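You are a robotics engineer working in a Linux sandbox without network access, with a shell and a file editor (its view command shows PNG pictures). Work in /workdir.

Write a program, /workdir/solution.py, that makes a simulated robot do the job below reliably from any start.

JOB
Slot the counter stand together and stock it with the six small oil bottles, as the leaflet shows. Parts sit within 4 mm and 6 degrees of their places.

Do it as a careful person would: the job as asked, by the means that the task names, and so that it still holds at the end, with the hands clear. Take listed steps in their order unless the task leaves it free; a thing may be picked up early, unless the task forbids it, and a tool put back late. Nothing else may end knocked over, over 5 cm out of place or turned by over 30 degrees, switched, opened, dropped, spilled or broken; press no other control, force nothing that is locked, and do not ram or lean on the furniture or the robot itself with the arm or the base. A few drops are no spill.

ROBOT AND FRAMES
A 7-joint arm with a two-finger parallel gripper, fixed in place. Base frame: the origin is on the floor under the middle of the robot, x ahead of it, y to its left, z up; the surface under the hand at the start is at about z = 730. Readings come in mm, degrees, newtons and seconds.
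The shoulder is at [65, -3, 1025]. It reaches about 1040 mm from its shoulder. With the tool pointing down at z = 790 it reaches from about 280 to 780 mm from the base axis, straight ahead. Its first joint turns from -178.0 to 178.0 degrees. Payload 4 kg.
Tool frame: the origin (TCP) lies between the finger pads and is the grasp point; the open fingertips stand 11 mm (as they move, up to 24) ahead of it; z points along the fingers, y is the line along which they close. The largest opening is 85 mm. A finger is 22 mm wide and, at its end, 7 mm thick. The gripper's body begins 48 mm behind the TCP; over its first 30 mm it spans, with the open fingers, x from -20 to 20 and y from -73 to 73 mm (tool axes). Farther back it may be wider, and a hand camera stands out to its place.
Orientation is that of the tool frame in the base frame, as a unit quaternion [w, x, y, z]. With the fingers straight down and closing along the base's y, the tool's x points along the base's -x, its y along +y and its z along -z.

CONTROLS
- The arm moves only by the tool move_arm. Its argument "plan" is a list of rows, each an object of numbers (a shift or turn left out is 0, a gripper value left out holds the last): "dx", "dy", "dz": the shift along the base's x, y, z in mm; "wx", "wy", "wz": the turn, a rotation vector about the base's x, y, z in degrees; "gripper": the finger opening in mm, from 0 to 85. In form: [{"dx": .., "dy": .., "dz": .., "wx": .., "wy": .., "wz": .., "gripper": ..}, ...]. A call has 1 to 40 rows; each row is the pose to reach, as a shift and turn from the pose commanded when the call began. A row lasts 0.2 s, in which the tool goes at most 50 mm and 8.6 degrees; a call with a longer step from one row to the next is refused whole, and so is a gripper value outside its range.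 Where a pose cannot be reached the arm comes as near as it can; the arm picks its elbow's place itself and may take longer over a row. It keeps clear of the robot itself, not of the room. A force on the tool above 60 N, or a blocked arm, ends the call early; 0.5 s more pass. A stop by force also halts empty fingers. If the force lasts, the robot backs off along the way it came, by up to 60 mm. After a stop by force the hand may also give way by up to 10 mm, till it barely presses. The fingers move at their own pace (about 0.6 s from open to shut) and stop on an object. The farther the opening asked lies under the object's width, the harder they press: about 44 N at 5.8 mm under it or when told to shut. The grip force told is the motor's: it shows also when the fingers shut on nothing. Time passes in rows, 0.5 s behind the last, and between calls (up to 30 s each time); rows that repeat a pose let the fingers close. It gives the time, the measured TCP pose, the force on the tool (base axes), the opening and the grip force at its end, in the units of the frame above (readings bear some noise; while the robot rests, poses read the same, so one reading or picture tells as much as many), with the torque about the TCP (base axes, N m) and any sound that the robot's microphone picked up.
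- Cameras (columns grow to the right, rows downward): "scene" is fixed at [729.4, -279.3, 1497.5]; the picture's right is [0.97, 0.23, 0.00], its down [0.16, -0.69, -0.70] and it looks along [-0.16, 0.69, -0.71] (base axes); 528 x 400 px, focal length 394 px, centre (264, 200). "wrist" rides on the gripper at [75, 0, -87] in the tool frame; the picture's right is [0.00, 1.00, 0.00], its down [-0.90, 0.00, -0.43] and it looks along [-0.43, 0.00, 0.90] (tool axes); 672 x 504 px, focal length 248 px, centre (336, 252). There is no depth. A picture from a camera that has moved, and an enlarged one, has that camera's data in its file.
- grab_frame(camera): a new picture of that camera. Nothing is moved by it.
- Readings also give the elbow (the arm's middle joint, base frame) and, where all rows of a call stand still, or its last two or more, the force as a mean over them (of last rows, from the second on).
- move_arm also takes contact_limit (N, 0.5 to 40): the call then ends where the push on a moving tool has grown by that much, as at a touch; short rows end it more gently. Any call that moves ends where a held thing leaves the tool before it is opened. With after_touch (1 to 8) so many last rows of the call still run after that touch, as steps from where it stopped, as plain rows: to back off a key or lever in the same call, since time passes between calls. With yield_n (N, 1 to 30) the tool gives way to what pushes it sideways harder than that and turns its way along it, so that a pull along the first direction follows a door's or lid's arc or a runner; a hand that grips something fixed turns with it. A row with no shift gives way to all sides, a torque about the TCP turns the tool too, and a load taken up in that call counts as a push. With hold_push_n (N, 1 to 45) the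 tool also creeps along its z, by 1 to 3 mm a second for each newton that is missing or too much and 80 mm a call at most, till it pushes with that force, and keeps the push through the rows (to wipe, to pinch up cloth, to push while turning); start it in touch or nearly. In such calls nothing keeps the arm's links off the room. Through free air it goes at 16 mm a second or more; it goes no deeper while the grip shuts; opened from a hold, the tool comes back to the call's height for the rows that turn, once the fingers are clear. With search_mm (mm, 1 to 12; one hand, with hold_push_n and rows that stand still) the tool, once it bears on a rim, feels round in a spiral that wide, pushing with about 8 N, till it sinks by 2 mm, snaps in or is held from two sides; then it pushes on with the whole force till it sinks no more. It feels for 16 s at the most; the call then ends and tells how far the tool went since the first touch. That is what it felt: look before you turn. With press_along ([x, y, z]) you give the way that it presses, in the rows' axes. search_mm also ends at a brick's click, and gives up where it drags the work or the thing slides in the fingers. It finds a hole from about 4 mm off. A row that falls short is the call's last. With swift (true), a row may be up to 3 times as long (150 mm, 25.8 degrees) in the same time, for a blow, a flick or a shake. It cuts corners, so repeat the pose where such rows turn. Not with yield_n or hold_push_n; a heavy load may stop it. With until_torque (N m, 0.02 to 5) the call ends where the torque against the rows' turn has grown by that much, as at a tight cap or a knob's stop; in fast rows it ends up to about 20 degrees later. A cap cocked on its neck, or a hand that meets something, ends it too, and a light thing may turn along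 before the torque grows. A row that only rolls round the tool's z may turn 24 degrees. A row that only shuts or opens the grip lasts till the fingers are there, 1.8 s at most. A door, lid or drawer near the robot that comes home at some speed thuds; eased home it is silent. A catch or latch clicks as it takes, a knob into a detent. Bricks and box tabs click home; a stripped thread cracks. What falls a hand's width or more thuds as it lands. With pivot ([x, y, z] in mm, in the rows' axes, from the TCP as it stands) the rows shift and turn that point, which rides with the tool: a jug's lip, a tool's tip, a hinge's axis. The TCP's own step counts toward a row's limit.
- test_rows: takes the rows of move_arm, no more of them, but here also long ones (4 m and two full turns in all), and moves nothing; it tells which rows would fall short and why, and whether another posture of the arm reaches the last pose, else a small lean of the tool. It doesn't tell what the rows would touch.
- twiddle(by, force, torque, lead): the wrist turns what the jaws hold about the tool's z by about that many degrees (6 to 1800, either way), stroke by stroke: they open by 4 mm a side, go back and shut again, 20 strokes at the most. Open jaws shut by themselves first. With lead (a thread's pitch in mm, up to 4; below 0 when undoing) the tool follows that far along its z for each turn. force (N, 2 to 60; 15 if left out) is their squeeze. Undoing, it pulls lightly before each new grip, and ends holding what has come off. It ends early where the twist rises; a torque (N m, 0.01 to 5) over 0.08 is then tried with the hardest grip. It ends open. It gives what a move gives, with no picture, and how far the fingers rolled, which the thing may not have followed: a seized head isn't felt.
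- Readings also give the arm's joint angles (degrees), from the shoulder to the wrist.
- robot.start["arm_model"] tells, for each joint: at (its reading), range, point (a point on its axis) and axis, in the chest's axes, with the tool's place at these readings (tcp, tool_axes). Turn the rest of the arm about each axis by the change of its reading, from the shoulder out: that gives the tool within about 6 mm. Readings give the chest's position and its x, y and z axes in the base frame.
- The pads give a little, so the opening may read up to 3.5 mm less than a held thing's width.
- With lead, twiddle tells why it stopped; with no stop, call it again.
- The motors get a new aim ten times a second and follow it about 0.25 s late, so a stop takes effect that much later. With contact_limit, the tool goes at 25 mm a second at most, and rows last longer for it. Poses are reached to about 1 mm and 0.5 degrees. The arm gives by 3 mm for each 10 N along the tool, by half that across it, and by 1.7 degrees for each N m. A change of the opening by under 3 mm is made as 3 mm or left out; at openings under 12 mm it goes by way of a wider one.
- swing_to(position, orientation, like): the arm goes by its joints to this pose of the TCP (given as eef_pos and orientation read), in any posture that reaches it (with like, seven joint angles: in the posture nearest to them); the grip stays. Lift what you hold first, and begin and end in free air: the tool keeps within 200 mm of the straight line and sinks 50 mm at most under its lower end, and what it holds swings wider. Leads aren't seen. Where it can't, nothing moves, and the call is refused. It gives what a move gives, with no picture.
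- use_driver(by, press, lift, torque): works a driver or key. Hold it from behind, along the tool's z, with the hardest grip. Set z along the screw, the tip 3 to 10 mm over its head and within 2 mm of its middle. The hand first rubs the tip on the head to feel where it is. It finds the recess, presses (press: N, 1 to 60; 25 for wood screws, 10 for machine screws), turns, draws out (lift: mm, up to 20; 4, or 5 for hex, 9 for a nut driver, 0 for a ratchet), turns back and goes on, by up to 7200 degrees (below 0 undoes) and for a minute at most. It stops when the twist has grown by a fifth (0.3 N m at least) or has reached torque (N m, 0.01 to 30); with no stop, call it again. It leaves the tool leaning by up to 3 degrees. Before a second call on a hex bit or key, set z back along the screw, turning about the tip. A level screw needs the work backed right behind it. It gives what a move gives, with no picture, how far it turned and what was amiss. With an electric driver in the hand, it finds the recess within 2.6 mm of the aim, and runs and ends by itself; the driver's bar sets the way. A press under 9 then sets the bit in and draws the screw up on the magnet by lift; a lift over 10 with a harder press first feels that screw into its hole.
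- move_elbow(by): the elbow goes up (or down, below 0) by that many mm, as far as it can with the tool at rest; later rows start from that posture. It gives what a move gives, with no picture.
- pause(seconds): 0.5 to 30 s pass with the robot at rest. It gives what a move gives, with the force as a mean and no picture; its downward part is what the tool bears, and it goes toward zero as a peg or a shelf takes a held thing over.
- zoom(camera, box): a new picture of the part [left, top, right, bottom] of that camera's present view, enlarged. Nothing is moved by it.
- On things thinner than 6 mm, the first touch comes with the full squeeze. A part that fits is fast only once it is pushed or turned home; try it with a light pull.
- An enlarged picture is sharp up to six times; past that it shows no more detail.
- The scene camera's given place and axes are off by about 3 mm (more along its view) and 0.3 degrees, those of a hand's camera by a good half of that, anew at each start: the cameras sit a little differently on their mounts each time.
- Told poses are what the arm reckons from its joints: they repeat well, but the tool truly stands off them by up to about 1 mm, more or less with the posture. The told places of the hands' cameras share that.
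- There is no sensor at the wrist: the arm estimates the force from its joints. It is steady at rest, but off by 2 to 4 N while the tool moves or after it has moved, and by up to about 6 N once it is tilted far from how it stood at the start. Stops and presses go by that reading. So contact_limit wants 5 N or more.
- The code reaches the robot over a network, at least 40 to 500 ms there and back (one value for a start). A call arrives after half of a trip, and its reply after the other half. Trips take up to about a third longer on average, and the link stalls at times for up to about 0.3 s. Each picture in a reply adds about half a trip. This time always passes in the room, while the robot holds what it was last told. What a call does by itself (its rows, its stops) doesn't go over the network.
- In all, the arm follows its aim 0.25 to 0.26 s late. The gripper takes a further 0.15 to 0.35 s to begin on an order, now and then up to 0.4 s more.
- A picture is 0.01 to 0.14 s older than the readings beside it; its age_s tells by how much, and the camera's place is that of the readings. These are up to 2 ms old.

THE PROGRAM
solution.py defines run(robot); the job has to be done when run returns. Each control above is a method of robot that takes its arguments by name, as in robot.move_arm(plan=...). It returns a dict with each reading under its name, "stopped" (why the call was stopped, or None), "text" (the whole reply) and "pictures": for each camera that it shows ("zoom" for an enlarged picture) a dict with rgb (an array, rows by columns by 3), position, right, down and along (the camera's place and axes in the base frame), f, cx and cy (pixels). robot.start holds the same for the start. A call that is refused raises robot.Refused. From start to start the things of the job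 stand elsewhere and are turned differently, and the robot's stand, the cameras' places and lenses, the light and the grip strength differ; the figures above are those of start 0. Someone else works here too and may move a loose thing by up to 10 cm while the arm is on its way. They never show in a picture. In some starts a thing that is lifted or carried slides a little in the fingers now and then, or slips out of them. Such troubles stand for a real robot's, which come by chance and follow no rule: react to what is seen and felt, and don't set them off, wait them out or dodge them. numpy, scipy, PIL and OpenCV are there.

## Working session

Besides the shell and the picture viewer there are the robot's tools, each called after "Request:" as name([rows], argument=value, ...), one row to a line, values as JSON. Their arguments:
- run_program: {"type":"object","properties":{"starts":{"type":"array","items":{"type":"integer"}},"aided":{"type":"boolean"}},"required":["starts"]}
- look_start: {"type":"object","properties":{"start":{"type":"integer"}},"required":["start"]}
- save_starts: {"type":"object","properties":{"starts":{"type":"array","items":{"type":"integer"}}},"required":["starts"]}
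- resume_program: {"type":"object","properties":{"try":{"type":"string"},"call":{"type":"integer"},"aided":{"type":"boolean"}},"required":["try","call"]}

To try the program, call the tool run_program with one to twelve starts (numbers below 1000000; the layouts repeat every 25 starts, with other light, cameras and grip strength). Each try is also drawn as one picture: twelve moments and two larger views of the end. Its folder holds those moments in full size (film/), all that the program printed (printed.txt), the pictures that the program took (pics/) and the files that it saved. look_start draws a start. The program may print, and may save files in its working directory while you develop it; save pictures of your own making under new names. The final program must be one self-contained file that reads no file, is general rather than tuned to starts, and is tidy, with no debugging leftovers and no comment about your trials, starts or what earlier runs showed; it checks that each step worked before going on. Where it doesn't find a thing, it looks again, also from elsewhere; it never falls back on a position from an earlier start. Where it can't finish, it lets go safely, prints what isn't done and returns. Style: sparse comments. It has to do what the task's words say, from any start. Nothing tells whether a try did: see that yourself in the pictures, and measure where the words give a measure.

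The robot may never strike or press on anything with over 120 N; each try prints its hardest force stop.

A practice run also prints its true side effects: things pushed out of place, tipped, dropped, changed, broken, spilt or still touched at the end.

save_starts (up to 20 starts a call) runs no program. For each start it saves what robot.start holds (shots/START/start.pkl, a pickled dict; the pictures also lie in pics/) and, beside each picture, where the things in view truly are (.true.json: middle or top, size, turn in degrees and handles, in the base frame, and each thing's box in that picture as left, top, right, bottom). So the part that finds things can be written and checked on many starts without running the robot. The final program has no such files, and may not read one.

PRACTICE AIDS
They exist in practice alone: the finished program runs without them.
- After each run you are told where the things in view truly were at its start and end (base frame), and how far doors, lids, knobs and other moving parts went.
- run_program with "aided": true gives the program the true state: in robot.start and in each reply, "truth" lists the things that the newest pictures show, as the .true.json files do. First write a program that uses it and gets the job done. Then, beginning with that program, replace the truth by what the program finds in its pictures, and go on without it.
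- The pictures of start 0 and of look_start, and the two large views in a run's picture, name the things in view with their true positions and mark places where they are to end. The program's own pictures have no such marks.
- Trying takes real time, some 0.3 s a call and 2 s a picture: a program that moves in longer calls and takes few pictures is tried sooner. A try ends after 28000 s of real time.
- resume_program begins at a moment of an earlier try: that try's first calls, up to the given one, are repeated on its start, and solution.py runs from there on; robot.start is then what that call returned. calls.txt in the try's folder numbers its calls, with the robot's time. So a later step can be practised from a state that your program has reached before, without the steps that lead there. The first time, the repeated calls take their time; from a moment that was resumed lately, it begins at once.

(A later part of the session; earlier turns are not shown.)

```bash
cd /workdir; cat dev/g_job.py dev/z_dbg.py
```

```text
# ---------------------------------------------------------------- seating a part

class Descent:
    """Brings the held part down into its seat."""
    ASIDE = -7.

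    def __init__(self, site, seat, place):
        self.site, self.arm, self.seat = site, site.arm, seat
        self.target = site.target(seat)
        self.turn = nearest_turn(seat.shape, site.base @ self.target, place)

    def tool(self, x=0., y=0., z=0., pitch=0.):
        return self.site.base @ self.target @ frame(x, y, z, 0, pitch) @ self.turn @ inv(self.site.load.pose)

    def offset(self):
        return (inv(self.site.base @ self.target) @ self.site.carried().pose)[:3, 3]

    def slide(self):
        """How far the part has moved in the fingers since it was last seen."""
        slide = self.site.sight_held(True)
        if slide is None:
            raise Trouble(f'the {self.seat.shape.name} is not seen in the fingers')
        return slide

    def ease(self, top, bottom, radius, aside=0., pitch=0.):
        arm, ledge = self.arm, self.seat.ledge
        poses = [self.tool(aside + x, y, z, pitch * np.clip((z - ledge + 4) / 2.5, 0, 1))
                 for x, y, z in self.seat.way_down(top, bottom, radius)]
        for k in range(0, len(poses), 20):
            stopped = arm.follow(poses[k:k + 20], contact_limit=8)
            log('    eased', radius, self.offset(), 'lag', round(arm.pose[2, 3] - arm.aim[2, 3], 1), arm.force, bool(stopped))  #dbg
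            if stopped or arm.pose[2, 3] > arm.aim[2, 3] + 3.5:
                return

    def lower(self, bottom, aside=0.):
        """Down to a height, in wider circles after a catch; tells whether it went at the first go."""
        seat, arm = self.seat, self.arm
        for go, radius in enumerate((1.4, 2., 1.4, 2.6, 1.4, 3.2)):
            top = min(self.offset()[2], seat.depth) + 3
            arm.feel(self.tool(aside, 0, top), 3)
            self.ease(top, bottom, radius, aside)
            if not bottom and self.offset()[2] < 4:
                self.push()
            if self.offset()[2] < bottom + 2:
                return not go
            arm.follow([shifted(arm.pose, z=.5)])
            log('  CAUGHT', seat.shape.name, self.offset())  #dbg
            self.slide()
            if self.offset()[2] < bottom + 2:
                return False
        raise Trouble(f'the {seat.shape.name} does not go in')

    def push(self):
        self.arm.feel(self.tool(z=-10), 1.5, 6 if self.seat.shape.rounds else 10)
        log('  pushed', self.site.deviation(self.seat, self.site.carried().pose), self.arm.force, self.arm.reply['torque'])  #dbg
        if self.offset()[2] < -4.5:
            raise Trouble(f'the {self.seat.shape.name} has missed its seat')

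    def land(self):
        """Rest a board level on both panels, its notches beside them."""
        ledge = self.seat.ledge
        self.lower(ledge + 2, self.ASIDE)
        self.arm.feel(self.tool(self.ASIDE, 0, ledge - 2.5), 1, 8)
        log('  landed', self.offset(), self.arm.force)  #dbg
        self.arm.follow([shifted(self.arm.pose, z=.2)])
        return self.site.base @ self.target @ frame(self.ASIDE, 0, ledge) @ self.turn

    def rise(self):
        """Lift a board's notches off the panels; tells whether they came off."""
        x, _, z = self.offset()
        return not self.arm.feel(self.tool(x, 0, max(z + 2, self.seat.ledge + 6)), 1.5, 10)

    def engage(self, radius, pitch):
        """Let a board's notches find the panels, the lower end first; tells whether both did."""
        ledge = self.seat.ledge
        self.arm.feel(self.tool(z=ledge + 4, pitch=pitch), 1.5)
        self.ease(ledge + 4, ledge - 4.5, radius, pitch=pitch)
        return self.offset()[2] < ledge - 3 and self.slide() < .9

    def sweep(self):
        """Slide the brace along under a light push till both loose panels drop into its notches."""
        arm, ledge = self.arm, self.seat.ledge
        x = self.offset()[0]
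        self.target = inv(self.site.base) @ self.site.carried().pose @ inv(self.turn) @ frame(-x, 0, -ledge)
        for x, z, limit in ((x, -1.3, 10), (5.3, -1.3, 14), (None, -3.5, 10), (0, -3.5, 14), (0, -6, 10)):
            stopped = arm.feel(self.tool(self.offset()[0] if x is None else x, 0, ledge + z), .5, limit)
            log('    swept', self.offset(), arm.force, arm.reply['torque'], stopped)  #dbg
        return self.offset()[2] < ledge - 4.5 and self.slide() < .9

    def run(self, lodged, go):
        """Seat the part. Gives its pose where it is left resting on the panels instead, for a new grip."""
        seat, true = self.seat, True
        if not lodged:
            self.site.travel(self.tool(y=-seat.dodge, z=seat.depth + 20))
            true = self.slide() < 1 and abs(inv(self.site.load.pose)[0, 3]) < 12
            self.site.sight_stand()
        if seat.shape not in BOARDS:
            self.lower(0)
            return None
        x, _, z = self.offset()
        if seat.shape is BRACE:
            engaged = lodged and x < -4 and self.sweep()
        elif lodged:
            engaged = not self.rise() or self.engage(*((1.4, .8), (2.2, .8), (1.8, -.8), (2.8, .8))[go % 4])
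        else:
            engaged = true and self.lower(seat.ledge + 5) and self.engage(1.4, .8)
        if not engaged and (self.offset()[2] > seat.depth or self.rise()):
            return self.land()
        self.ease(self.offset()[2], 0, 0 if seat.shape is BRACE else 1)
        self.push()
        return None


# ---------------------------------------------------------------- the job

class Job(Site):
    """Picks, carries and seats the parts, and sets right what goes amiss."""

    def __init__(self, robot):
        super().__init__(robot)
        self.grip = self.origin = None
        self.tries = collections.Counter()
        self.chance = np.random.default_rng(0)

    def trespass(self, tool):
        """How far the wrist comes, low down, over ground beyond the kit, where unknown things may stand."""
        known = cv2.convexHull(np.vstack([self.ground, SHOULDER[:2]]).astype(np.float32))
        low = [p for p in apply(tool, [(0, 0, -100), (0, 0, -200), (0, 0, -300)]) if p[2] < OVERHEAD + 60]
        return max([0.] + [30 - cv2.pointPolygonTest(known, tuple(map(float, p[:2])), True) for p in low])

    def best_pose(self, poses, grip, rise, things):
        """Of some poses of a part, the one that suits a grip best, with its cost."""
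        costs = [strain(pose, grip, rise) + self.trespass(pose @ grip.tool) / 40 for pose in poses]
        best = np.inf, None
        for k in np.argsort(costs)[:24]:
            if costs[k] >= best[0]:
                break
            free = room(poses[k], grip, things)
            if free > 1.2 and costs[k] + (12 - free) / 5 < best[0]:
                best = costs[k] + (12 - free) / 5, poses[k]
        return best

    def plan(self, thing, ways, places, rise, whim):
        """The grip, the part's pose and the place that go best together, or None."""
        others, least, best = self.surroundings(thing), np.inf, None
        for grip in ways:
            cost = grip.cost + whim * self.chance.random()
            if cost < least:
                taking, pose = self.best_pose([thing.pose @ turn for turn in turns(thing.shape)], grip, 25, others)
                if cost + taking < least:
                    setting, place = self.best_pose(places, grip, rise, others) if places else (0, pose)
                    if cost + taking + setting < least:
                        least, best = cost + taking + setting, (grip, pose, place)
        log('  plan', round(least, 1)) if best else 0  #dbg
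        return best

    def free_places(self, thing, rolls):
        """Poses on clear ground among the kit at which a part may be set down, rolled about its x."""
        def cells(points):
            return np.round((points[:, :2] - self.base[:2, 3]) / 5 + 200).astype(np.int32).clip(0, 399)
        shape, rated = thing.shape, []
        clear = cv2.fillConvexPoly(np.zeros((400, 400), np.uint8), cells(self.ground), 1)
        for other in self.surroundings(thing):
            cv2.fillConvexPoly(clear, cv2.convexHull(cells(other.points())), 0)
        clear = 5 * ndimage.distance_transform_edt(clear).T
        for spot in self.chance.permutation(np.argwhere(clear > 20))[:2000]:
            pose = frame(*(self.base[:2, 3] + 5 * (spot - 200)), 0, self.chance.uniform(0, 360))
            pose = pose @ twist((0, 0, 0, self.chance.choice(rolls), 0, 0)) @ frame(*-shape.middle)
            least = clear[tuple(cells(apply(pose, shape.wire)).T)].min()
            if least > 15:
                rated.append((norm(pose[:2, 3] - thing.pose[:2, 3]) / 20 - min(least, 40), pose))
        return [on_floor(shape, pose, TABLE) for _, pose in sorted(rated, key=lambda r: r[0])[:150]]

    def end_places(self, thing):
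        """Poses of a board on end in a rack's wide slot, its top edge toward the robot."""
        places, shape = [], thing.shape
        for rack, bar, turn in itertools.product(self.racks, (-35, 35), turns(shape)):
            slot = rack.pose @ frame(bar, RACK_SLOTS[PANEL], RACKED - TABLE)
            slot = slot @ frame(yaw=0 if (inv(slot) @ frame(*SHOULDER))[0, 3] > 0 else 180)
            place = slot @ frame(-shape.middle[2], 0, BOARD_END, pitch=90) @ turn
            if all(gap(shape, place, other.shape, other.pose) > 12 for other in self.screens(thing)):
                places.append(place)
        return places

    def choose(self, thing, seat):
        """The next stage for a part, with its plan: its seat if it stands upright, else a step toward that."""
        shape, whim = thing.shape, min(max(self.tries[seat] - 2, 0), 4) / 2
        ways, firm = grips(shape), [grip for grip in grips(shape) if grip.firm]

        def stages():
            if self.lodged(seat, thing.pose):
                yield 'lodged', firm, None, 0
            elif thing.pose[2, 2] > .85:
                yield 'seat', firm, [self.base @ seat.pose @ turn for turn in turns(shape)], seat.depth + 14
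            if self.racks and shape in BOARDS and abs(thing.pose[2, 1]) > .7:
                yield 'end', ways, self.end_places(thing), 25
            yield 'aside', ways, self.free_places(thing, (0,)), 25
            if shape is not SHELF:
                yield 'aside', ways, self.free_places(thing, (-90, 90)), 25

        for stage, options, places, rise in stages():
            best = (places or stage == 'lodged') and self.plan(thing, options, places, rise, whim)
            if best:
                return stage, *best
        raise Trouble(f'there is no way to hold the {shape.name}')

    def draw_near(self):
        """Pull the foot toward the robot by its far edge, if the back of the stand would be out of reach."""
        arm = self.arm
        for _ in range(3):
            if workable(self.base, 3):
                return
            options = []
            for (side, half), drift in itertools.product(((90, 95), (270, 95), (0, 125), (180, 125)), (0, -.2, .2)):
                rim = self.base @ frame(yaw=side) @ frame(half)
                for length in range(10, 200, 8):
                    pull = rim[:3, :3] @ (-length, drift * length, 0)
                    if workable(shifted(self.base, *pull), 8):
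                        free = min((gap(FOOT, shifted(self.base, *(pull * t)), thing.shape, thing.pose, 10.)
                                    for thing in self.loose + self.racks for t in (.3, .6, 1)), default=10.)
                        options.append((length + 20 * abs(drift) + 5 * (10 - free) + 999 * (free < 2), rim, pull))
                        break
            if not options:
                raise Trouble('the stand is out of reach')
            cost, rim, pull = min(options, key=lambda option: option[0])
            log('pull', cost, pull)  #dbg
            tool = max((rim @ tool_at(24, 0, 21, 0, lean) for lean in (20, 28, 36, 44)), key=lambda T: min(slack(T), 15))
            arm.fingers(85)
            self.travel(shifted(tool, z=50))
            if self.sight_foot([self.picture()], 6) and not arm.feel(tool, 5):
                arm.feel(shifted(tool, *(pull - 14 * rim[:3, 0])), 5, 25)
                arm.go(shifted(arm.aim, *(10 * rim[:3, 0])), 5)
                self.base = shifted(self.base, *pull)
            self.inspect()

    def holding(self):
        return -4.5 < self.arm.width - self.grip.width < 2.5

    def pick(self, thing, grip):
        shape, arm = thing.shape, self.arm

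        def tool(back=0.):
            return thing.pose @ frame(*(grip.away * back)) @ grip.tool

        log('pick', shape.name, grip.tool[:3, 3], 'lean', round(np.degrees(np.arccos(-tool()[2, 2]))), 'firm' * grip.firm, posture(tool()).round())  #dbg
        arm.fingers(grip.opening)
        self.travel(within_reach(tool(1)))
        if not self.sight(thing, [self.picture(thing.points())], 8):
            raise Trouble(f'the {shape.name} is not where it was')
        arm.go(tool(.88))
        self.grip = grip
        arm.feel(tool(), 4, 6)
        if norm((arm.pose - tool())[:3, 3]) < 3.5 and self.sight(thing, self.close_up(thing), 3):
            if norm(untwist(inv(tool()) @ arm.pose)) > 1.5:
                arm.feel(tool(), 2)
            arm.fingers(0)
            log('  width', arm.width, arm.force, arm.reply['grasp_force'])  #dbg
            if self.holding():
                self.note_rack(thing)
                self.loose.remove(thing)
                self.load = Thing(shape, inv(arm.pose) @ thing.pose)
                return
        self.release()
        raise Trouble(f'the {shape.name} was not gripped')

    def lift(self):
        """Draw the part up along the fingers' pads."""
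        arm = self.arm
        up = (0, 0, 1) - arm.aim[2, 1] * arm.aim[:3, 1]
        if arm.feel(shifted(arm.aim, *(24 * up / norm(up))), 5, 15):
            raise Trouble(f'the {self.load.shape.name} is caught')

    def release(self):
        arm, grip = self.arm, self.grip
        arm.fingers(grip.opening)
        self.load = None
        away = (arm.aim @ inv(grip.tool))[:3, :3] @ grip.away
        arm.go(shifted(arm.aim, *(away * (36 / norm(away) if grip.firm else 1.2))), 9)

    def set_down(self, place):
        """Lower the held part onto a place, feeling for a slot there; tells whether it came all the way down."""
        arm = self.arm
        self.travel(shifted(place, z=36) @ inv(self.load.pose))
        self.sight_held(self.grip.firm)
        for aside in (0, 1, -1, 2, -2, 3.5, -3.5):
            tool = place @ frame(y=aside) @ inv(self.load.pose)
            arm.feel(shifted(tool, z=16), 3)
            arm.feel(shifted(tool, z=-10), 1.5, 6)
            log('  set down', aside, arm.pose[:3, 3] - tool[:3, 3], arm.force)  #dbg
            if arm.pose[2, 3] < tool[2, 3] + 6:
                return True
            arm.go(shifted(arm.aim, z=5))
        return False

    def lean_over(self):
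        """Tip a board that stands on end away from the hand, so that it comes to rest on its slot's rim."""
        arm, board = self.arm, self.carried()
        normal = board.pose[:3, 1] * np.sign(board.pose[:3, 1] @ arm.pose[:3, 2])
        pivot = board.middle() - (0, 0, BOARD_END - 6)

        def tipped(angle):
            return twist(np.r_[pivot, angle * np.cross((0, 0, 1), normal)]) @ frame(*-pivot)

        arm.follow([shifted(tipped(angle), z=.6) @ arm.pose for angle in range(2, 17, 2)], contact_limit=8)
        return Thing(board.shape, tipped(21) @ board.pose)

    def put_back(self):
        """Set the held part down where it came from, or where it is if it was not lifted."""
        arm, place = self.arm, self.origin
        if place is None or arm.feel(shifted(arm.aim, z=30), 5, 15) or not self.set_down(place):
            arm.feel(shifted(arm.aim, z=-60), 2.5, 6)
        thing = self.carried()
        self.release()
        return thing

    def review(self, seats, sides=(0,)):
        """Take parts that are not in their seats off the list of what is done; tells whether all are well."""
        empty, well = self.inspect(sides), True
        log('  lean', [round(float(np.degrees(self.done[s][0, 2])), 1) for s in STEPS[:2] if s in self.done], built_truth(self))  #dbg
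        for seat in seats:
            thing = Thing(seat.shape, self.base @ self.done[seat])
            if seat in empty or not self.seated(seat, thing.pose) and self.tries[seat] < 7:
                log('  AMISS', seat.shape.name, seat in empty, self.deviation(seat, thing.pose))  #dbg
                del self.done[seat]
                self.loose.append(thing)
                well = False
        return well

    def movable(self):
        """The parts in the stand that no later part holds down."""
        placed = [seat for seat in STEPS if seat in self.done]
        return [seat for seat in placed if seat in STEPS[5:] or seat is placed[-1]]

    def advance(self, seat):
        """Take a part for this seat one stage on."""
        def distance(thing):
            whim = 60 * max(self.tries[seat] - 4, 0) * self.chance.random()
            return norm(thing.middle() - apply(self.base @ seat.pose, seat.shape.middle)) + whim

        thing = min((t for t in self.loose if t.shape is seat.shape), key=distance, default=None)
        if not thing:
            raise Trouble(f'the {seat.shape.name} was not found')
        stage, grip, thing.pose, place = self.choose(thing, seat)
        log('stage', stage, seat.shape.name, self.tries[seat])  #dbg
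        self.straighten()
        self.origin = None
        self.pick(thing, grip)
        if stage != 'lodged':
            self.lift()
            self.origin = thing.pose
        if stage in ('seat', 'lodged'):
            descent = Descent(self, seat, place)
            resting = descent.run(stage == 'lodged', self.tries[seat])
            if resting is None:
                self.done[seat] = descent.target @ frame(*descent.offset())
            else:
                self.loose.append(Thing(seat.shape, resting))
            self.release()
            if resting is None and not self.review([seat]):
                raise Trouble(f'the {seat.shape.name} does not sit in its place')
            return
        if not self.set_down(place):
            raise Trouble(f'the {seat.shape.name} could not be set down')
        thing = self.lean_over() if stage == 'end' else settled(self.carried())
        self.release()
        self.loose.append(thing)
        if stage == 'end':
            self.look_again(thing)

    def look_again(self, thing):
        self.straighten()
        self.travel(station(480, bearing(thing.pose), 1090))
        self.loose.remove(thing)
        self.loose += filter(None, [self.examine(thing)])

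    def let_go(self):
        """Empty the hand and take it out of the way; notes where a part that it held may be."""
        if self.load:
            thing = self.carried()
            try:
                self.arm.rest()
                if self.holding():
                    thing = self.put_back()
            finally:
                self.load = None
                self.loose.append(thing)
            tell(self)  #dbg
        self.straighten()

    def work(self):
        """Go through the steps till a last look finds all well; gives what went amiss last otherwise."""
        self.straighten()
        self.find_foot()
        self.take_stock()
        amiss, sure = None, True
        while True:
            seat = next((seat for seat in STEPS if seat not in self.done), None)
            self.tries[seat] += 1
            if self.tries[seat] > 16:
                return amiss
            try:
                if not sure:
                    self.let_go()
                    self.take_stock()
                    sure = self.review(self.movable(), (-90, 0, 90))
                elif seat:
                    self.draw_near()
                    self.advance(seat)
                elif self.review(self.movable(), (-90, 0, 90)):
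                    return None
                else:
                    sure = False
            except (Trouble, self.robot.Refused) as trouble:
                log('TROUBLE', trouble, self.load and (self.load.shape.name, self.carried().middle()))  #dbg
                amiss, sure = trouble, False


def run(robot):
    robot = Spy(robot)  #dbg
    job = Job(robot)
    try:
        amiss = job.work()
        if amiss:
            print('Stopped:', amiss)
            job.let_go()
    except (Trouble, robot.Refused) as trouble:
        print('Stopped:', trouble)
    finally:  #dbg
        dump(job)  #dbg
    for seat in STEPS:
        if seat not in job.done or not job.seated(seat, job.base @ job.done[seat]):
            print('Not done:', seat.shape.name, 'is not in its place')


import pickle, time
np.set_printoptions(precision=2, suppress=True, linewidth=200)
_LOG, _VIEWS, _MARKS, _TRUTH, _CALLS = [], [], [], [[]], []
_NAMES = {'stand foot': FOOT, 'side panel': PANEL, 'cross brace': BRACE, 'yellow price rail': YELLOW_RAIL,
          'green price rail': GREEN_RAIL, 'sign board': SIGN, 'bottle shelf': SHELF,
          'small palm oil bottle': YELLOW_BOTTLE, 'small coconut oil bottle': GREEN_BOTTLE}


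def log(*a):
    _LOG.append(f'[{len(_VIEWS)}|{len(_CALLS)}] ' + ' '.join(str(x) for x in a))


def keep(job, view):
    _VIEWS.append((view, job.arm.reply.get('time'), job.load and job.load.shape.name, job.load and job.load.pose, job.base, job.arm.width))


def mark(view, shape, pose, others=()):
    i = [k for k, v in enumerate(_VIEWS) if v[0] is view][0]
    e = Edges(view, shape, pose, 1, others)
    _MARKS.append((i, shape.name, pose, e.pixels))


def truth(job, shape):
    return [(t['centre'], t['yaw'], t['tilt']) for t in _TRUTH[-1] if _NAMES.get(t['name']) is shape]


def off(job, shape, pose):
    d = [(np.array(c) - apply(pose, shape.middle), tilt) for c, yaw, tilt in truth(job, shape)]
    if not d:
        return ''
    e, tilt = min(d, key=lambda d: norm(d[0]))
    return f'err {(e @ pose[:3, :3]).round(1)} tilt {tilt}'


class Spy:
    def __init__(self, robot):
        self.robot, self.start, self.Refused = robot, robot.start, robot.Refused

    def __getattr__(self, name):
        def call(**k):
            r = getattr(self.robot, name)(**k)
            _CALLS.append(name)
            if name in ('zoom', 'grab_frame'):
                _TRUTH.append(r.get('truth') or [])
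            if 'sound' in r.get('text', '') or 'heard' in r.get('text', ''):
                log('   SOUND', [l for l in r['text'].splitlines() if 'sound' in l or 'heard' in l])
            return r
        return call


def dump(job):
    open('log.txt', 'w').write('\n'.join(_LOG) + '\n')
    V = [dict(rgb=cv2.imencode('.png', v.rgb.astype(np.uint8))[1], told=v.told, pose=v.pose, f=v.f, centre=v.centre, wood=v.wood, width=w,
              time=t, held=h, grip=g, base=b) for v, t, h, g, b, w in _VIEWS]
    pickle.dump((V, _MARKS), open('views.pkl', 'wb'))
    pickle.dump(_TRUTH[1:], open('truth.pkl', 'wb'))
    print([l[:90] for l in _LOG if 'TROUBLE' in l][:6], len(job.done), 'done')
    print('views', len(V), 'time', job.arm.reply.get('time'), 'cpu', round(time.process_time()))


def tell(job):
    job.robot.pause(seconds=2)
    r = job.robot.grab_frame(camera='scene')
    for t in r.get('truth') or []:
        if t['name'] in _NAMES and t['tilt'] > 3:
            log('   LIES', t['name'], t['centre'], t['yaw'], t['tilt'])
            print('lies', t['name'], t['centre'], t['tilt'])


def built_truth(job):
    out = []
    for t in _TRUTH[-1]:
        p = apply(inv(job.base), t['centre'])
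        if t['name'] in _NAMES and t['name'] != 'stand foot' and 'bottle' not in t['name'][-6:] and abs(p[0]) < 125 and abs(p[1]) < 95:
            out.append(f"{t['name'][:2]}({p[0]:.0f},{t['centre'][2]:.0f})t{t['tilt']}")
    return ' '.join(out)
```

```bash
cd /workdir; cat dev/p_brace.py; ls runs | tail -30; cat dev/lg.sh; ls runs/026_start26 runs/026_start26/* | head -30
```

```text
_insert = Job.insert
del STEPS[3:]
def insert(self, seat):
    if seat.shape is not BRACE:
        return _insert(self, seat)
    arm = self.arm
    turn = self.choose_turn(seat, inv(self.grip))[1]
    target = self.target(seat)
    def tool(x=0., y=0., z=0.):
        return self.base @ shifted(target, x, y, z) @ turn @ inv(self.grip)
    def state():
        return untwist(inv(self.base @ target) @ arm.pose @ self.grip @ inv(turn))
    def leans():
        view = self.picture()
        out = []
        for s in STEPS[:2]:
            screens = [Thing(self.held, arm.pose @ self.grip)]
            pose, sup = fit([view], PANEL, self.base @ self.done[s], (1, 1, 0, 6, 0, .3), screens, (0, 0, 0))
            T = inv(self.base) @ pose
            out.append(f'{np.degrees(T[0,2]):.1f}/{T[0,3]+47*T[0,2]-s.pose[0,3]:.1f}({sup:.1f})')
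        return ' '.join(out) + ' ' + built_truth(self)
    def down(dx, z0, z1, amp, rate=.2):
        n = int(round((z0 - z1) / rate))
        poses = [tool(dx, amp * np.sin(k * np.pi / 3), z0 - rate * k) for k in range(1, n + 1)] + [tool(dx, 0, z1)]
        return arm.follow(poses, contact_limit=10)
    self.travel(tool(z=seat.depth + 12))
    self.sight_held()
    self.sight_stand()
    log('X camera side', np.sign((inv(self.base) @ arm.pose @ MOUNT)[0, 3]), 'panels', [self.done[s][:3, 3] - s.pose[:3, 3] for s in STEPS[:2]])
    arm.feel(tool(z=48), 3)
    down(0, 48, 39, 1.2, .3); down(0, 39, 30, 1, 1); down(0, 30, 21, 1.2, .3)
    log('X above', state(), leans())
    for dx, amp in ((0, 2), (1.2, 2), (-1.2, 2), (0, 0)):
        arm.feel(tool(dx, 0, 20), 1)
        st = down(dx, 20, 13 if amp else 15, amp)
        log('X peck', dx, amp, state(), bool(st), leans())
        arm.feel(tool(dx, 0, 21), 1)
        log('X    up', state(), leans())
    self.sight_held()
    arm.feel(tool(0, 0, 20), 1)
    down(0, 20, 13, 2)
    log('X last', state(), leans())
    down(0, 13, 7, 1, .5)
    log('X 7', state(), leans())
    arm.feel(tool(z=-10), 1.5, 10)
    log('X pushed', state(), leans())
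    self.done[seat] = target
    return 0
Job.insert = insert
def check(self, seat):
    self.inspect()
    log('X lean', [round(float(np.degrees(T[0, 2])), 1) for s, T in self.done.items() if s.shape is PANEL], built_truth(self))
Job.check = check
def take_all(self):
    pass
016_start1
016_start2
016_start7
017_start1
018_start1
019_start1
020_start1
021_start0
021_start1
021_start2
021_start3
021_start4
021_start7
022_start1
022_start2
022_start3
022_start5
023_start1
023_start3
023_start6
023_start8
024_start25
024_start26
024_start28
024_start30
024_start31
024_start33
025_start0
026_start26
026_start28
#!/bin/bash
# lg.sh RUN [grep -E pattern]
for f in /workdir/runs/$1*/log.txt; do echo "== $f"; grep -v ' miss ' $f | grep -E "${2:-.}" | sed 's/  */ /g; s/\[ /[/g; s/ \]/]/g' | cut -c1-${3:-150}; done
runs/026_start26/calls.txt
runs/026_start26/film.png
runs/026_start26/log.txt
runs/026_start26/printed.txt
runs/026_start26/solution.py
runs/026_start26/truth.pkl
runs/026_start26/views.pkl

runs/026_start26:
calls.txt
film
film.png
log.txt
pics
printed.txt
solution.py
truth.pkl
views.pkl

runs/026_start26/film:
00_0s.png
01_58s.png
02_167s.png
03_297s.png
04_463s.png
05_735s.png
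06_1014s.png
07_1257s.png
08_1554s.png
09_1979s.png
```

```bash
cd /workdir; grep -n "def \|class " /tmp/e_job_old.py | head -60; sed -n '/def insert/,/def /p' /tmp/e_job_old.py | head -80
```

```text
5:class Seat:
8:    def __init__(self, shape, x, y, z, entries, yaw=0., dodge=0.):
13:    def way_down(self, z, radius):
35:def hold(x, tips, lean, width):
41:def grips(shape):
57:def turns(shape):
62:def settings(seat, grip, base, margin=0.):
74:def workable(base, margin):
79:def room(tool, width, things, rises=(0, 12, 30, 60, 100)):
86:def headroom(points, things, floor, margin=16.):
102:class Job:
103:    def __init__(self, robot):
114:    def built(self, but=None):
117:    def surroundings(self, but=None):
121:    def screens(self, but=None):
125:    def target(self, seat):
141:    def picture(self, around=None):
162:    def tour(self, stations, around=None):
169:    def detect(self, views, shape, z, around, count=1, least=1.):
185:    def calibrate(self):
194:        def foot(x):
197:        def misses(x):
213:    def find_foot(self):
229:    def take_stock(self):
250:    def find_stand(self, views):
261:    def close_up(self, thing):
272:    def sight(self, thing, views, spread):
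283:    def sight_foot(self, views, spread):
290:    def sight_stand(self):
302:    def inspect(self, sides=(0,)):
326:    def sight_held(self):
343:    def travel(self, goal):
360:    def straighten(self):
367:    def choose_turn(self, seat, grip):
377:    def choose_grip(self, thing, seat):
399:    def draw_near(self):
428:    def pick(self, thing, grip):
449:    def release(self):
455:    def insert(self, seat):
461:        def tool(x=0., y=0., z=0.):
464:        def offset():
467:        def ease(z, radius):
498:    def press(self, seat):
523:    def plumb(self, seat):
539:    def check(self, seat):
541:        def lean(panel):
554:    def put_back(self):
562:    def fit_next(self, seat):
575:    def work(self):
602:def run(robot):
    def insert(self, seat):
        """Ease the held part into its seat; tells how far above its place it stays."""
        arm, shape = self.arm, self.held
        turn = self.choose_turn(seat, inv(self.grip))[1]
        target = self.target(seat)

        def tool(x=0., y=0., z=0.):
```

```bash
cd /workdir; sed -n 455,601p /tmp/e_job_old.py
```

```text
    def insert(self, seat):
        """Ease the held part into its seat; tells how far above its place it stays."""
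        arm, shape = self.arm, self.held
        turn = self.choose_turn(seat, inv(self.grip))[1]
        target = self.target(seat)

        def tool(x=0., y=0., z=0.):
            return self.base @ shifted(target, x, y, z) @ turn @ inv(self.grip)

        def offset():
            return (inv(self.base) @ arm.pose @ self.grip)[:3, 3] - target[:3, 3]

        def ease(z, radius):
            poses = [tool(*step) for step in seat.way_down(z, radius)]
            for k in range(0, len(poses), 20):
                stopped = arm.follow(poses[k:k + 20], contact_limit=8)
                log('    eased', radius, offset(), 'lag', round(arm.pose[2, 3] - arm.aim[2, 3], 1), arm.force, bool(stopped))  #dbg
                if stopped or arm.pose[2, 3] > arm.aim[2, 3] + 3.5:
                    return

        self.travel(tool(y=-seat.dodge, z=seat.depth + 12))
        self.sight_held()
        self.sight_stand()
        for radius in (1.4, 2., 1.4, 2.6, 1.4, 3.2):
            top = min(offset()[2], seat.depth) + 3
            arm.feel(tool(z=top), 3)
            ease(top, radius)
            if offset()[2] < 4:
                arm.feel(tool(z=-10), 1.5, 6 if shape.rounds else 10)
                log('  pushed', untwist(inv(self.base @ target @ turn) @ arm.pose @ self.grip), arm.force, arm.reply['torque'])  #dbg
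            if offset()[2] < 2:
                break
            arm.follow([shifted(arm.pose, z=.5)])
            log('  CAUGHT', shape.name, offset())  #dbg
            self.sight_held()
            if offset()[2] < 2:
                break
        height = offset()[2]
        if height < -3.5 or height > 2.5 and not (shape in BOARDS and height < seat.depth - 4):
            raise Trouble(f'the {shape.name} does not go in')
        self.done[seat] = shifted(target, *offset())
        return height

    def press(self, seat):
        """Press a board home with the fingertips, over one notch after the other."""
        arm, target = self.arm, self.target(seat)
        arm.fingers(0)
        heights = []
        for x in (-75, 75, -75, 75, -75):
            spot = self.base @ shifted(target, x, 0, seat.shape.high[2])
            options = []
            for side, lean in itertools.product(range(0, 360, 30), (0, 10, 20, 30)):
                a = np.radians(lean)
                tool = spot @ frame(yaw=side) @ hold(11 * np.cos(a) * (lean > 0) - fingertip(0) * np.sin(a), 0, lean, 0)
                if min(slack(tool), slack(shifted(tool, z=30))) > 5:
                    options.append((lean / 10 + abs(roll(tool)) / 90, tool))
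            tools = (tool for _, tool in sorted(options, key=lambda option: option[0]))
            tool = next((tool for tool in tools if room(tool, 0, self.surroundings(seat)) > 4), None)
            if tool is None:
                raise Trouble(f'no way to press on the {seat.shape.name}')
            self.travel(shifted(tool, z=seat.depth))
            arm.feel(shifted(tool, z=-25), 3, 30)
            heights.append(arm.pose[2, 3] - tool[2, 3])
            log('  pressed', x, heights[-1], arm.pose[:3, 3] - tool[:3, 3])  #dbg
            arm.go(shifted(arm.aim, z=15), 8)
            if len(heights) > 1 and max(heights[-2:]) < 2:
                return

    def plumb(self, seat):
        """Take a leaning panel by the top of its tall post and bring it upright."""
        arm = self.arm
        top = (self.done[seat] @ frame(78, 0, 195) - seat.pose @ frame(78, 0, 195))[0, 3]
        tools = [self.base @ seat.pose @ hold(78 - 16 * np.sin(np.radians(lean)), 184, lean, 9) for lean in (20, 30, 40, 50)]
        tool = max(tools, key=lambda tool: min(slack(tool), 15))
        leaning = shifted(tool, *(top * self.base[:3, 0]))
        arm.fingers(30)
        self.travel(shifted(leaning, z=35))
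        if not arm.feel(leaning, 5, 6):
            arm.fingers(0)
            arm.feel(tool, 1.5, 8)
            log('  plumbed', top, (inv(tool) @ arm.pose)[:3, 3], arm.force)  #dbg
            arm.fingers(30)
        arm.go(shifted(arm.aim, z=35), 9)

    def check(self, seat):
        """See that a part sits in its place, and that the panels stand upright."""
        def lean(panel):
            return abs(np.degrees(self.done[panel][0, 2]))

        for _ in range(4):
            if seat in self.inspect():
                del self.done[seat]
                raise Trouble(f'the {seat.shape.name} is not seen in its place')
            worst = max((s for s in self.done if s.shape is PANEL), key=lean)
            log('  lean', round(lean(worst), 1), built_truth(self))  #dbg
            if lean(worst) < 1 or seat.shape is not BRACE:
                return
            self.plumb(worst)

    def put_back(self):
        """Set the held part down where it came from."""
        arm, tool = self.arm, self.origin @ inv(self.grip)
        arm.go(shifted(arm.aim, z=30), 5)
        self.travel(shifted(tool, z=20))
        arm.feel(shifted(tool, z=-10), 2.5, 6)
        self.release()

    def fit_next(self, seat):
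        things = [t for t in self.loose if t.shape is seat.shape]
        if not things:
            raise Trouble(f'the {seat.shape.name} was not found')
        thing = min(things, key=lambda t: norm(t.pose[:3, 3] - (self.base @ seat.pose)[:3, 3]))
        self.straighten()
        self.pick(thing, self.choose_grip(thing, seat))
        height = self.insert(seat)
        self.release()
        if height > 2 and seat.shape in BOARDS:
            self.press(seat)
        self.check(seat)

    def work(self):
        self.straighten()
        self.find_foot()
        self.take_stock()
        for seat in STEPS:
            for tries_left in (3, 2, 1, 0):
                try:
                    self.draw_near()
                    self.fit_next(seat)
                    break
                except Trouble as trouble:
                    log('TROUBLE', trouble, self.held and (self.held.name, (self.arm.pose @ self.grip)[:3, 3]))  #dbg
                    if isinstance(trouble, Slipped):
                        self.held = None
                        self.arm.fingers(60)
                        tell(self)  #dbg
                    if self.held:
                        self.put_back()
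                    if not tries_left:
                        raise
                    self.straighten()
                    self.take_stock()
                    if seat in self.done:
                        break
        self.inspect((-90, 0, 90))
```

```bash
cd /workdir; dev/lg.sh 023 '^\S+ X' 170 | head -70; grep -v ' miss ' runs/026_start28/log.txt | sed -n 1,75p | sed 's/  */ /g; s/\[ /[/g' | cut -c1-150 | tail -48
```

```text
== /workdir/runs/023_start1/log.txt
== /workdir/runs/023_start3/log.txt
== /workdir/runs/023_start6/log.txt
== /workdir/runs/023_start8/log.txt
[16|52] found green bottle 1.61 [853.6 103.78 730. ] 0 err [2.4 1.2 0.2] tilt 0
[16|52] found green bottle 1.61 [751.48 4.81 730. ] 0 err [1.5 1.2 0.2] tilt 0
[16|52] found green bottle 1.6 [564.89 -86.08 730. ] 0 err [2.1 2.1 0.2] tilt 0
[16|52] found yellow bottle 1.76 [284.65 613.94 730. ] 0 err [1.3 2.1 0.2] tilt 0
[16|52] found yellow bottle 1.7 [185.16 474.51 730. ] 0 err [1.8 1.5 0.2] tilt 0
[16|52] found yellow bottle 1.66 [351.92 584.99 730. ] 0 err [1.1 2. 0.2] tilt 0
[16|52] plan 0.2
[16|52] stage seat side panel 1
[16|54] fingers 30 30.4 
[16|55] swing [-18.9, 23.3, 0.4, 68.7, 0.0, 88.0, 0.1] [-19. 23. 0. 69. 0. 88. 0.] [-0.21 0.06 -0.13 -0.11 0.02 0.02] 
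[16|55] pick side panel [2. 0. 81.56] lean 26 firm [59. 30. 0. 127. 125. 5. -133.]
[16|56] fingers 30 30.4 
[17|60] sight [0.31 0.15 -0. 0. 0. 0.14] 0.97 err [2.3 -0.3 -0.5] tilt 0
[19|65] sight [-0.24 -0.23 -0. 0. 0. 0.1 ] 1.0 err [2.5 -0.1 -0.5] tilt 0
[19|66] fingers 0 8.9 
[19|66] width 8.9 [0.4 -2.3 1.7] 44.3
[21|72] in hand [0.02 -0.5 -0.06 0.18 0.03 -0.04] 0.99 err [2.2 -1. 0.7] tilt 0
[22|73] stand [-0.05 -0.03 0. 0. 0. 0.1 ] 1.0
[22|75] eased 1.4 [-0.56 1.03 10.03] lag 0.6 [1.9 -1.3 2.6] False
[22|76] eased 1.4 [-0.27 -0.14 1.85] lag 0.4 [-1.5 -0.6 3. ] False
[22|77] eased 1.4 [0.02 -0.09 0.13] lag 0.1 [-0.6 -1.1 3.3] False
[22|78] pushed [-0.07 0.11 -0.28 0.14 -0.12 0.12] [0.3 -1.6 1.7] [0.2, -0.04, -0.1]
[22|79] fingers 30 30.0 
[23|83] foot [-0.72 -0.24 0. 0. 0. 0.14] 0.9
[23|83] sits side panel [-0.2 -0.16 -0.36 0.18 0.2 0.03] 0.84 err [2.6 -1.5 0.5] tilt 0
[23|83] lean [0.2] si(-93,842)t0
[23|83] plan 0.7
[23|83] stage seat side panel 1
[23|85] fingers 30 30.4 
[23|86] swing [18.4, 23.4, -2.0, 68.8, 0.6, 87.7, -0.3] [20. 23. 0. 69. 0. 88. 0.] [0.09 0.26 0.01 0.21 0.15 -0.06] 
[23|86] pick side panel [2. 0. 81.56] lean 26 firm [2. 41. 0. 99. -41. 25. 75.]
[23|87] fingers 30 30.4 
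[24|91] sight [-0.02 0.45 -0. 0. 0. -0.1 ] 0.95 err [2.3 -1. -0.5] tilt 0
[26|96] sight [0.26 0.09 -0. 0. 0. 0.01] 0.99 err [2. -1.1 -0.5] tilt 0
[26|97] fingers 0 8.9 
[26|97] width 8.9 [0.5 -1.1 0.3] 43.4
[28|103] in hand [-0.04 0.75 -0.65 -0.38 -0.07 -0.19] 1.0 err [1.6 -1.7 0.4] tilt 1
[29|104] stand [-0.5 -0.09 0. 0. 0. -0.05] 0.94
[29|106] eased 1.4 [-0.88 0.41 9.95] lag 0.5 [0.3 -2. 4. ] False
[29|107] eased 1.4 [0.1 -0.23 1.76] lag 0.3 [-1.4 -2.6 3.9] False
[29|108] eased 1.4 [0.11 -0.19 1.35] lag 1.3 [0.1 -2.9 3.1] False
[29|109] pushed [0.35 -0.35 -0.86 -0.07 -0.18 -0.1 ] [0.2 -2.4 2.3] [0.32, -0.13, -0.15]
[29|110] fingers 30 30.4 
[30|114] foot [0.45 -0.09 0. 0. 0. -0.01] 1.0
[30|114] sits side panel [-0.25 -0.02 0.03 0.21 0.16 0.02] 0.84 err [2.7 -1.6 0.5] tilt 0
[30|114] sits side panel [-0.52 -0.15 -0.02 -0.22 0.34 0.02] 0.86 err [2.5 -0.9 0.5] tilt 0
[30|114] lean [0.2, -0.2] si(-93,842)t0 si(96,842)t0
[30|114] plan 1.5
```

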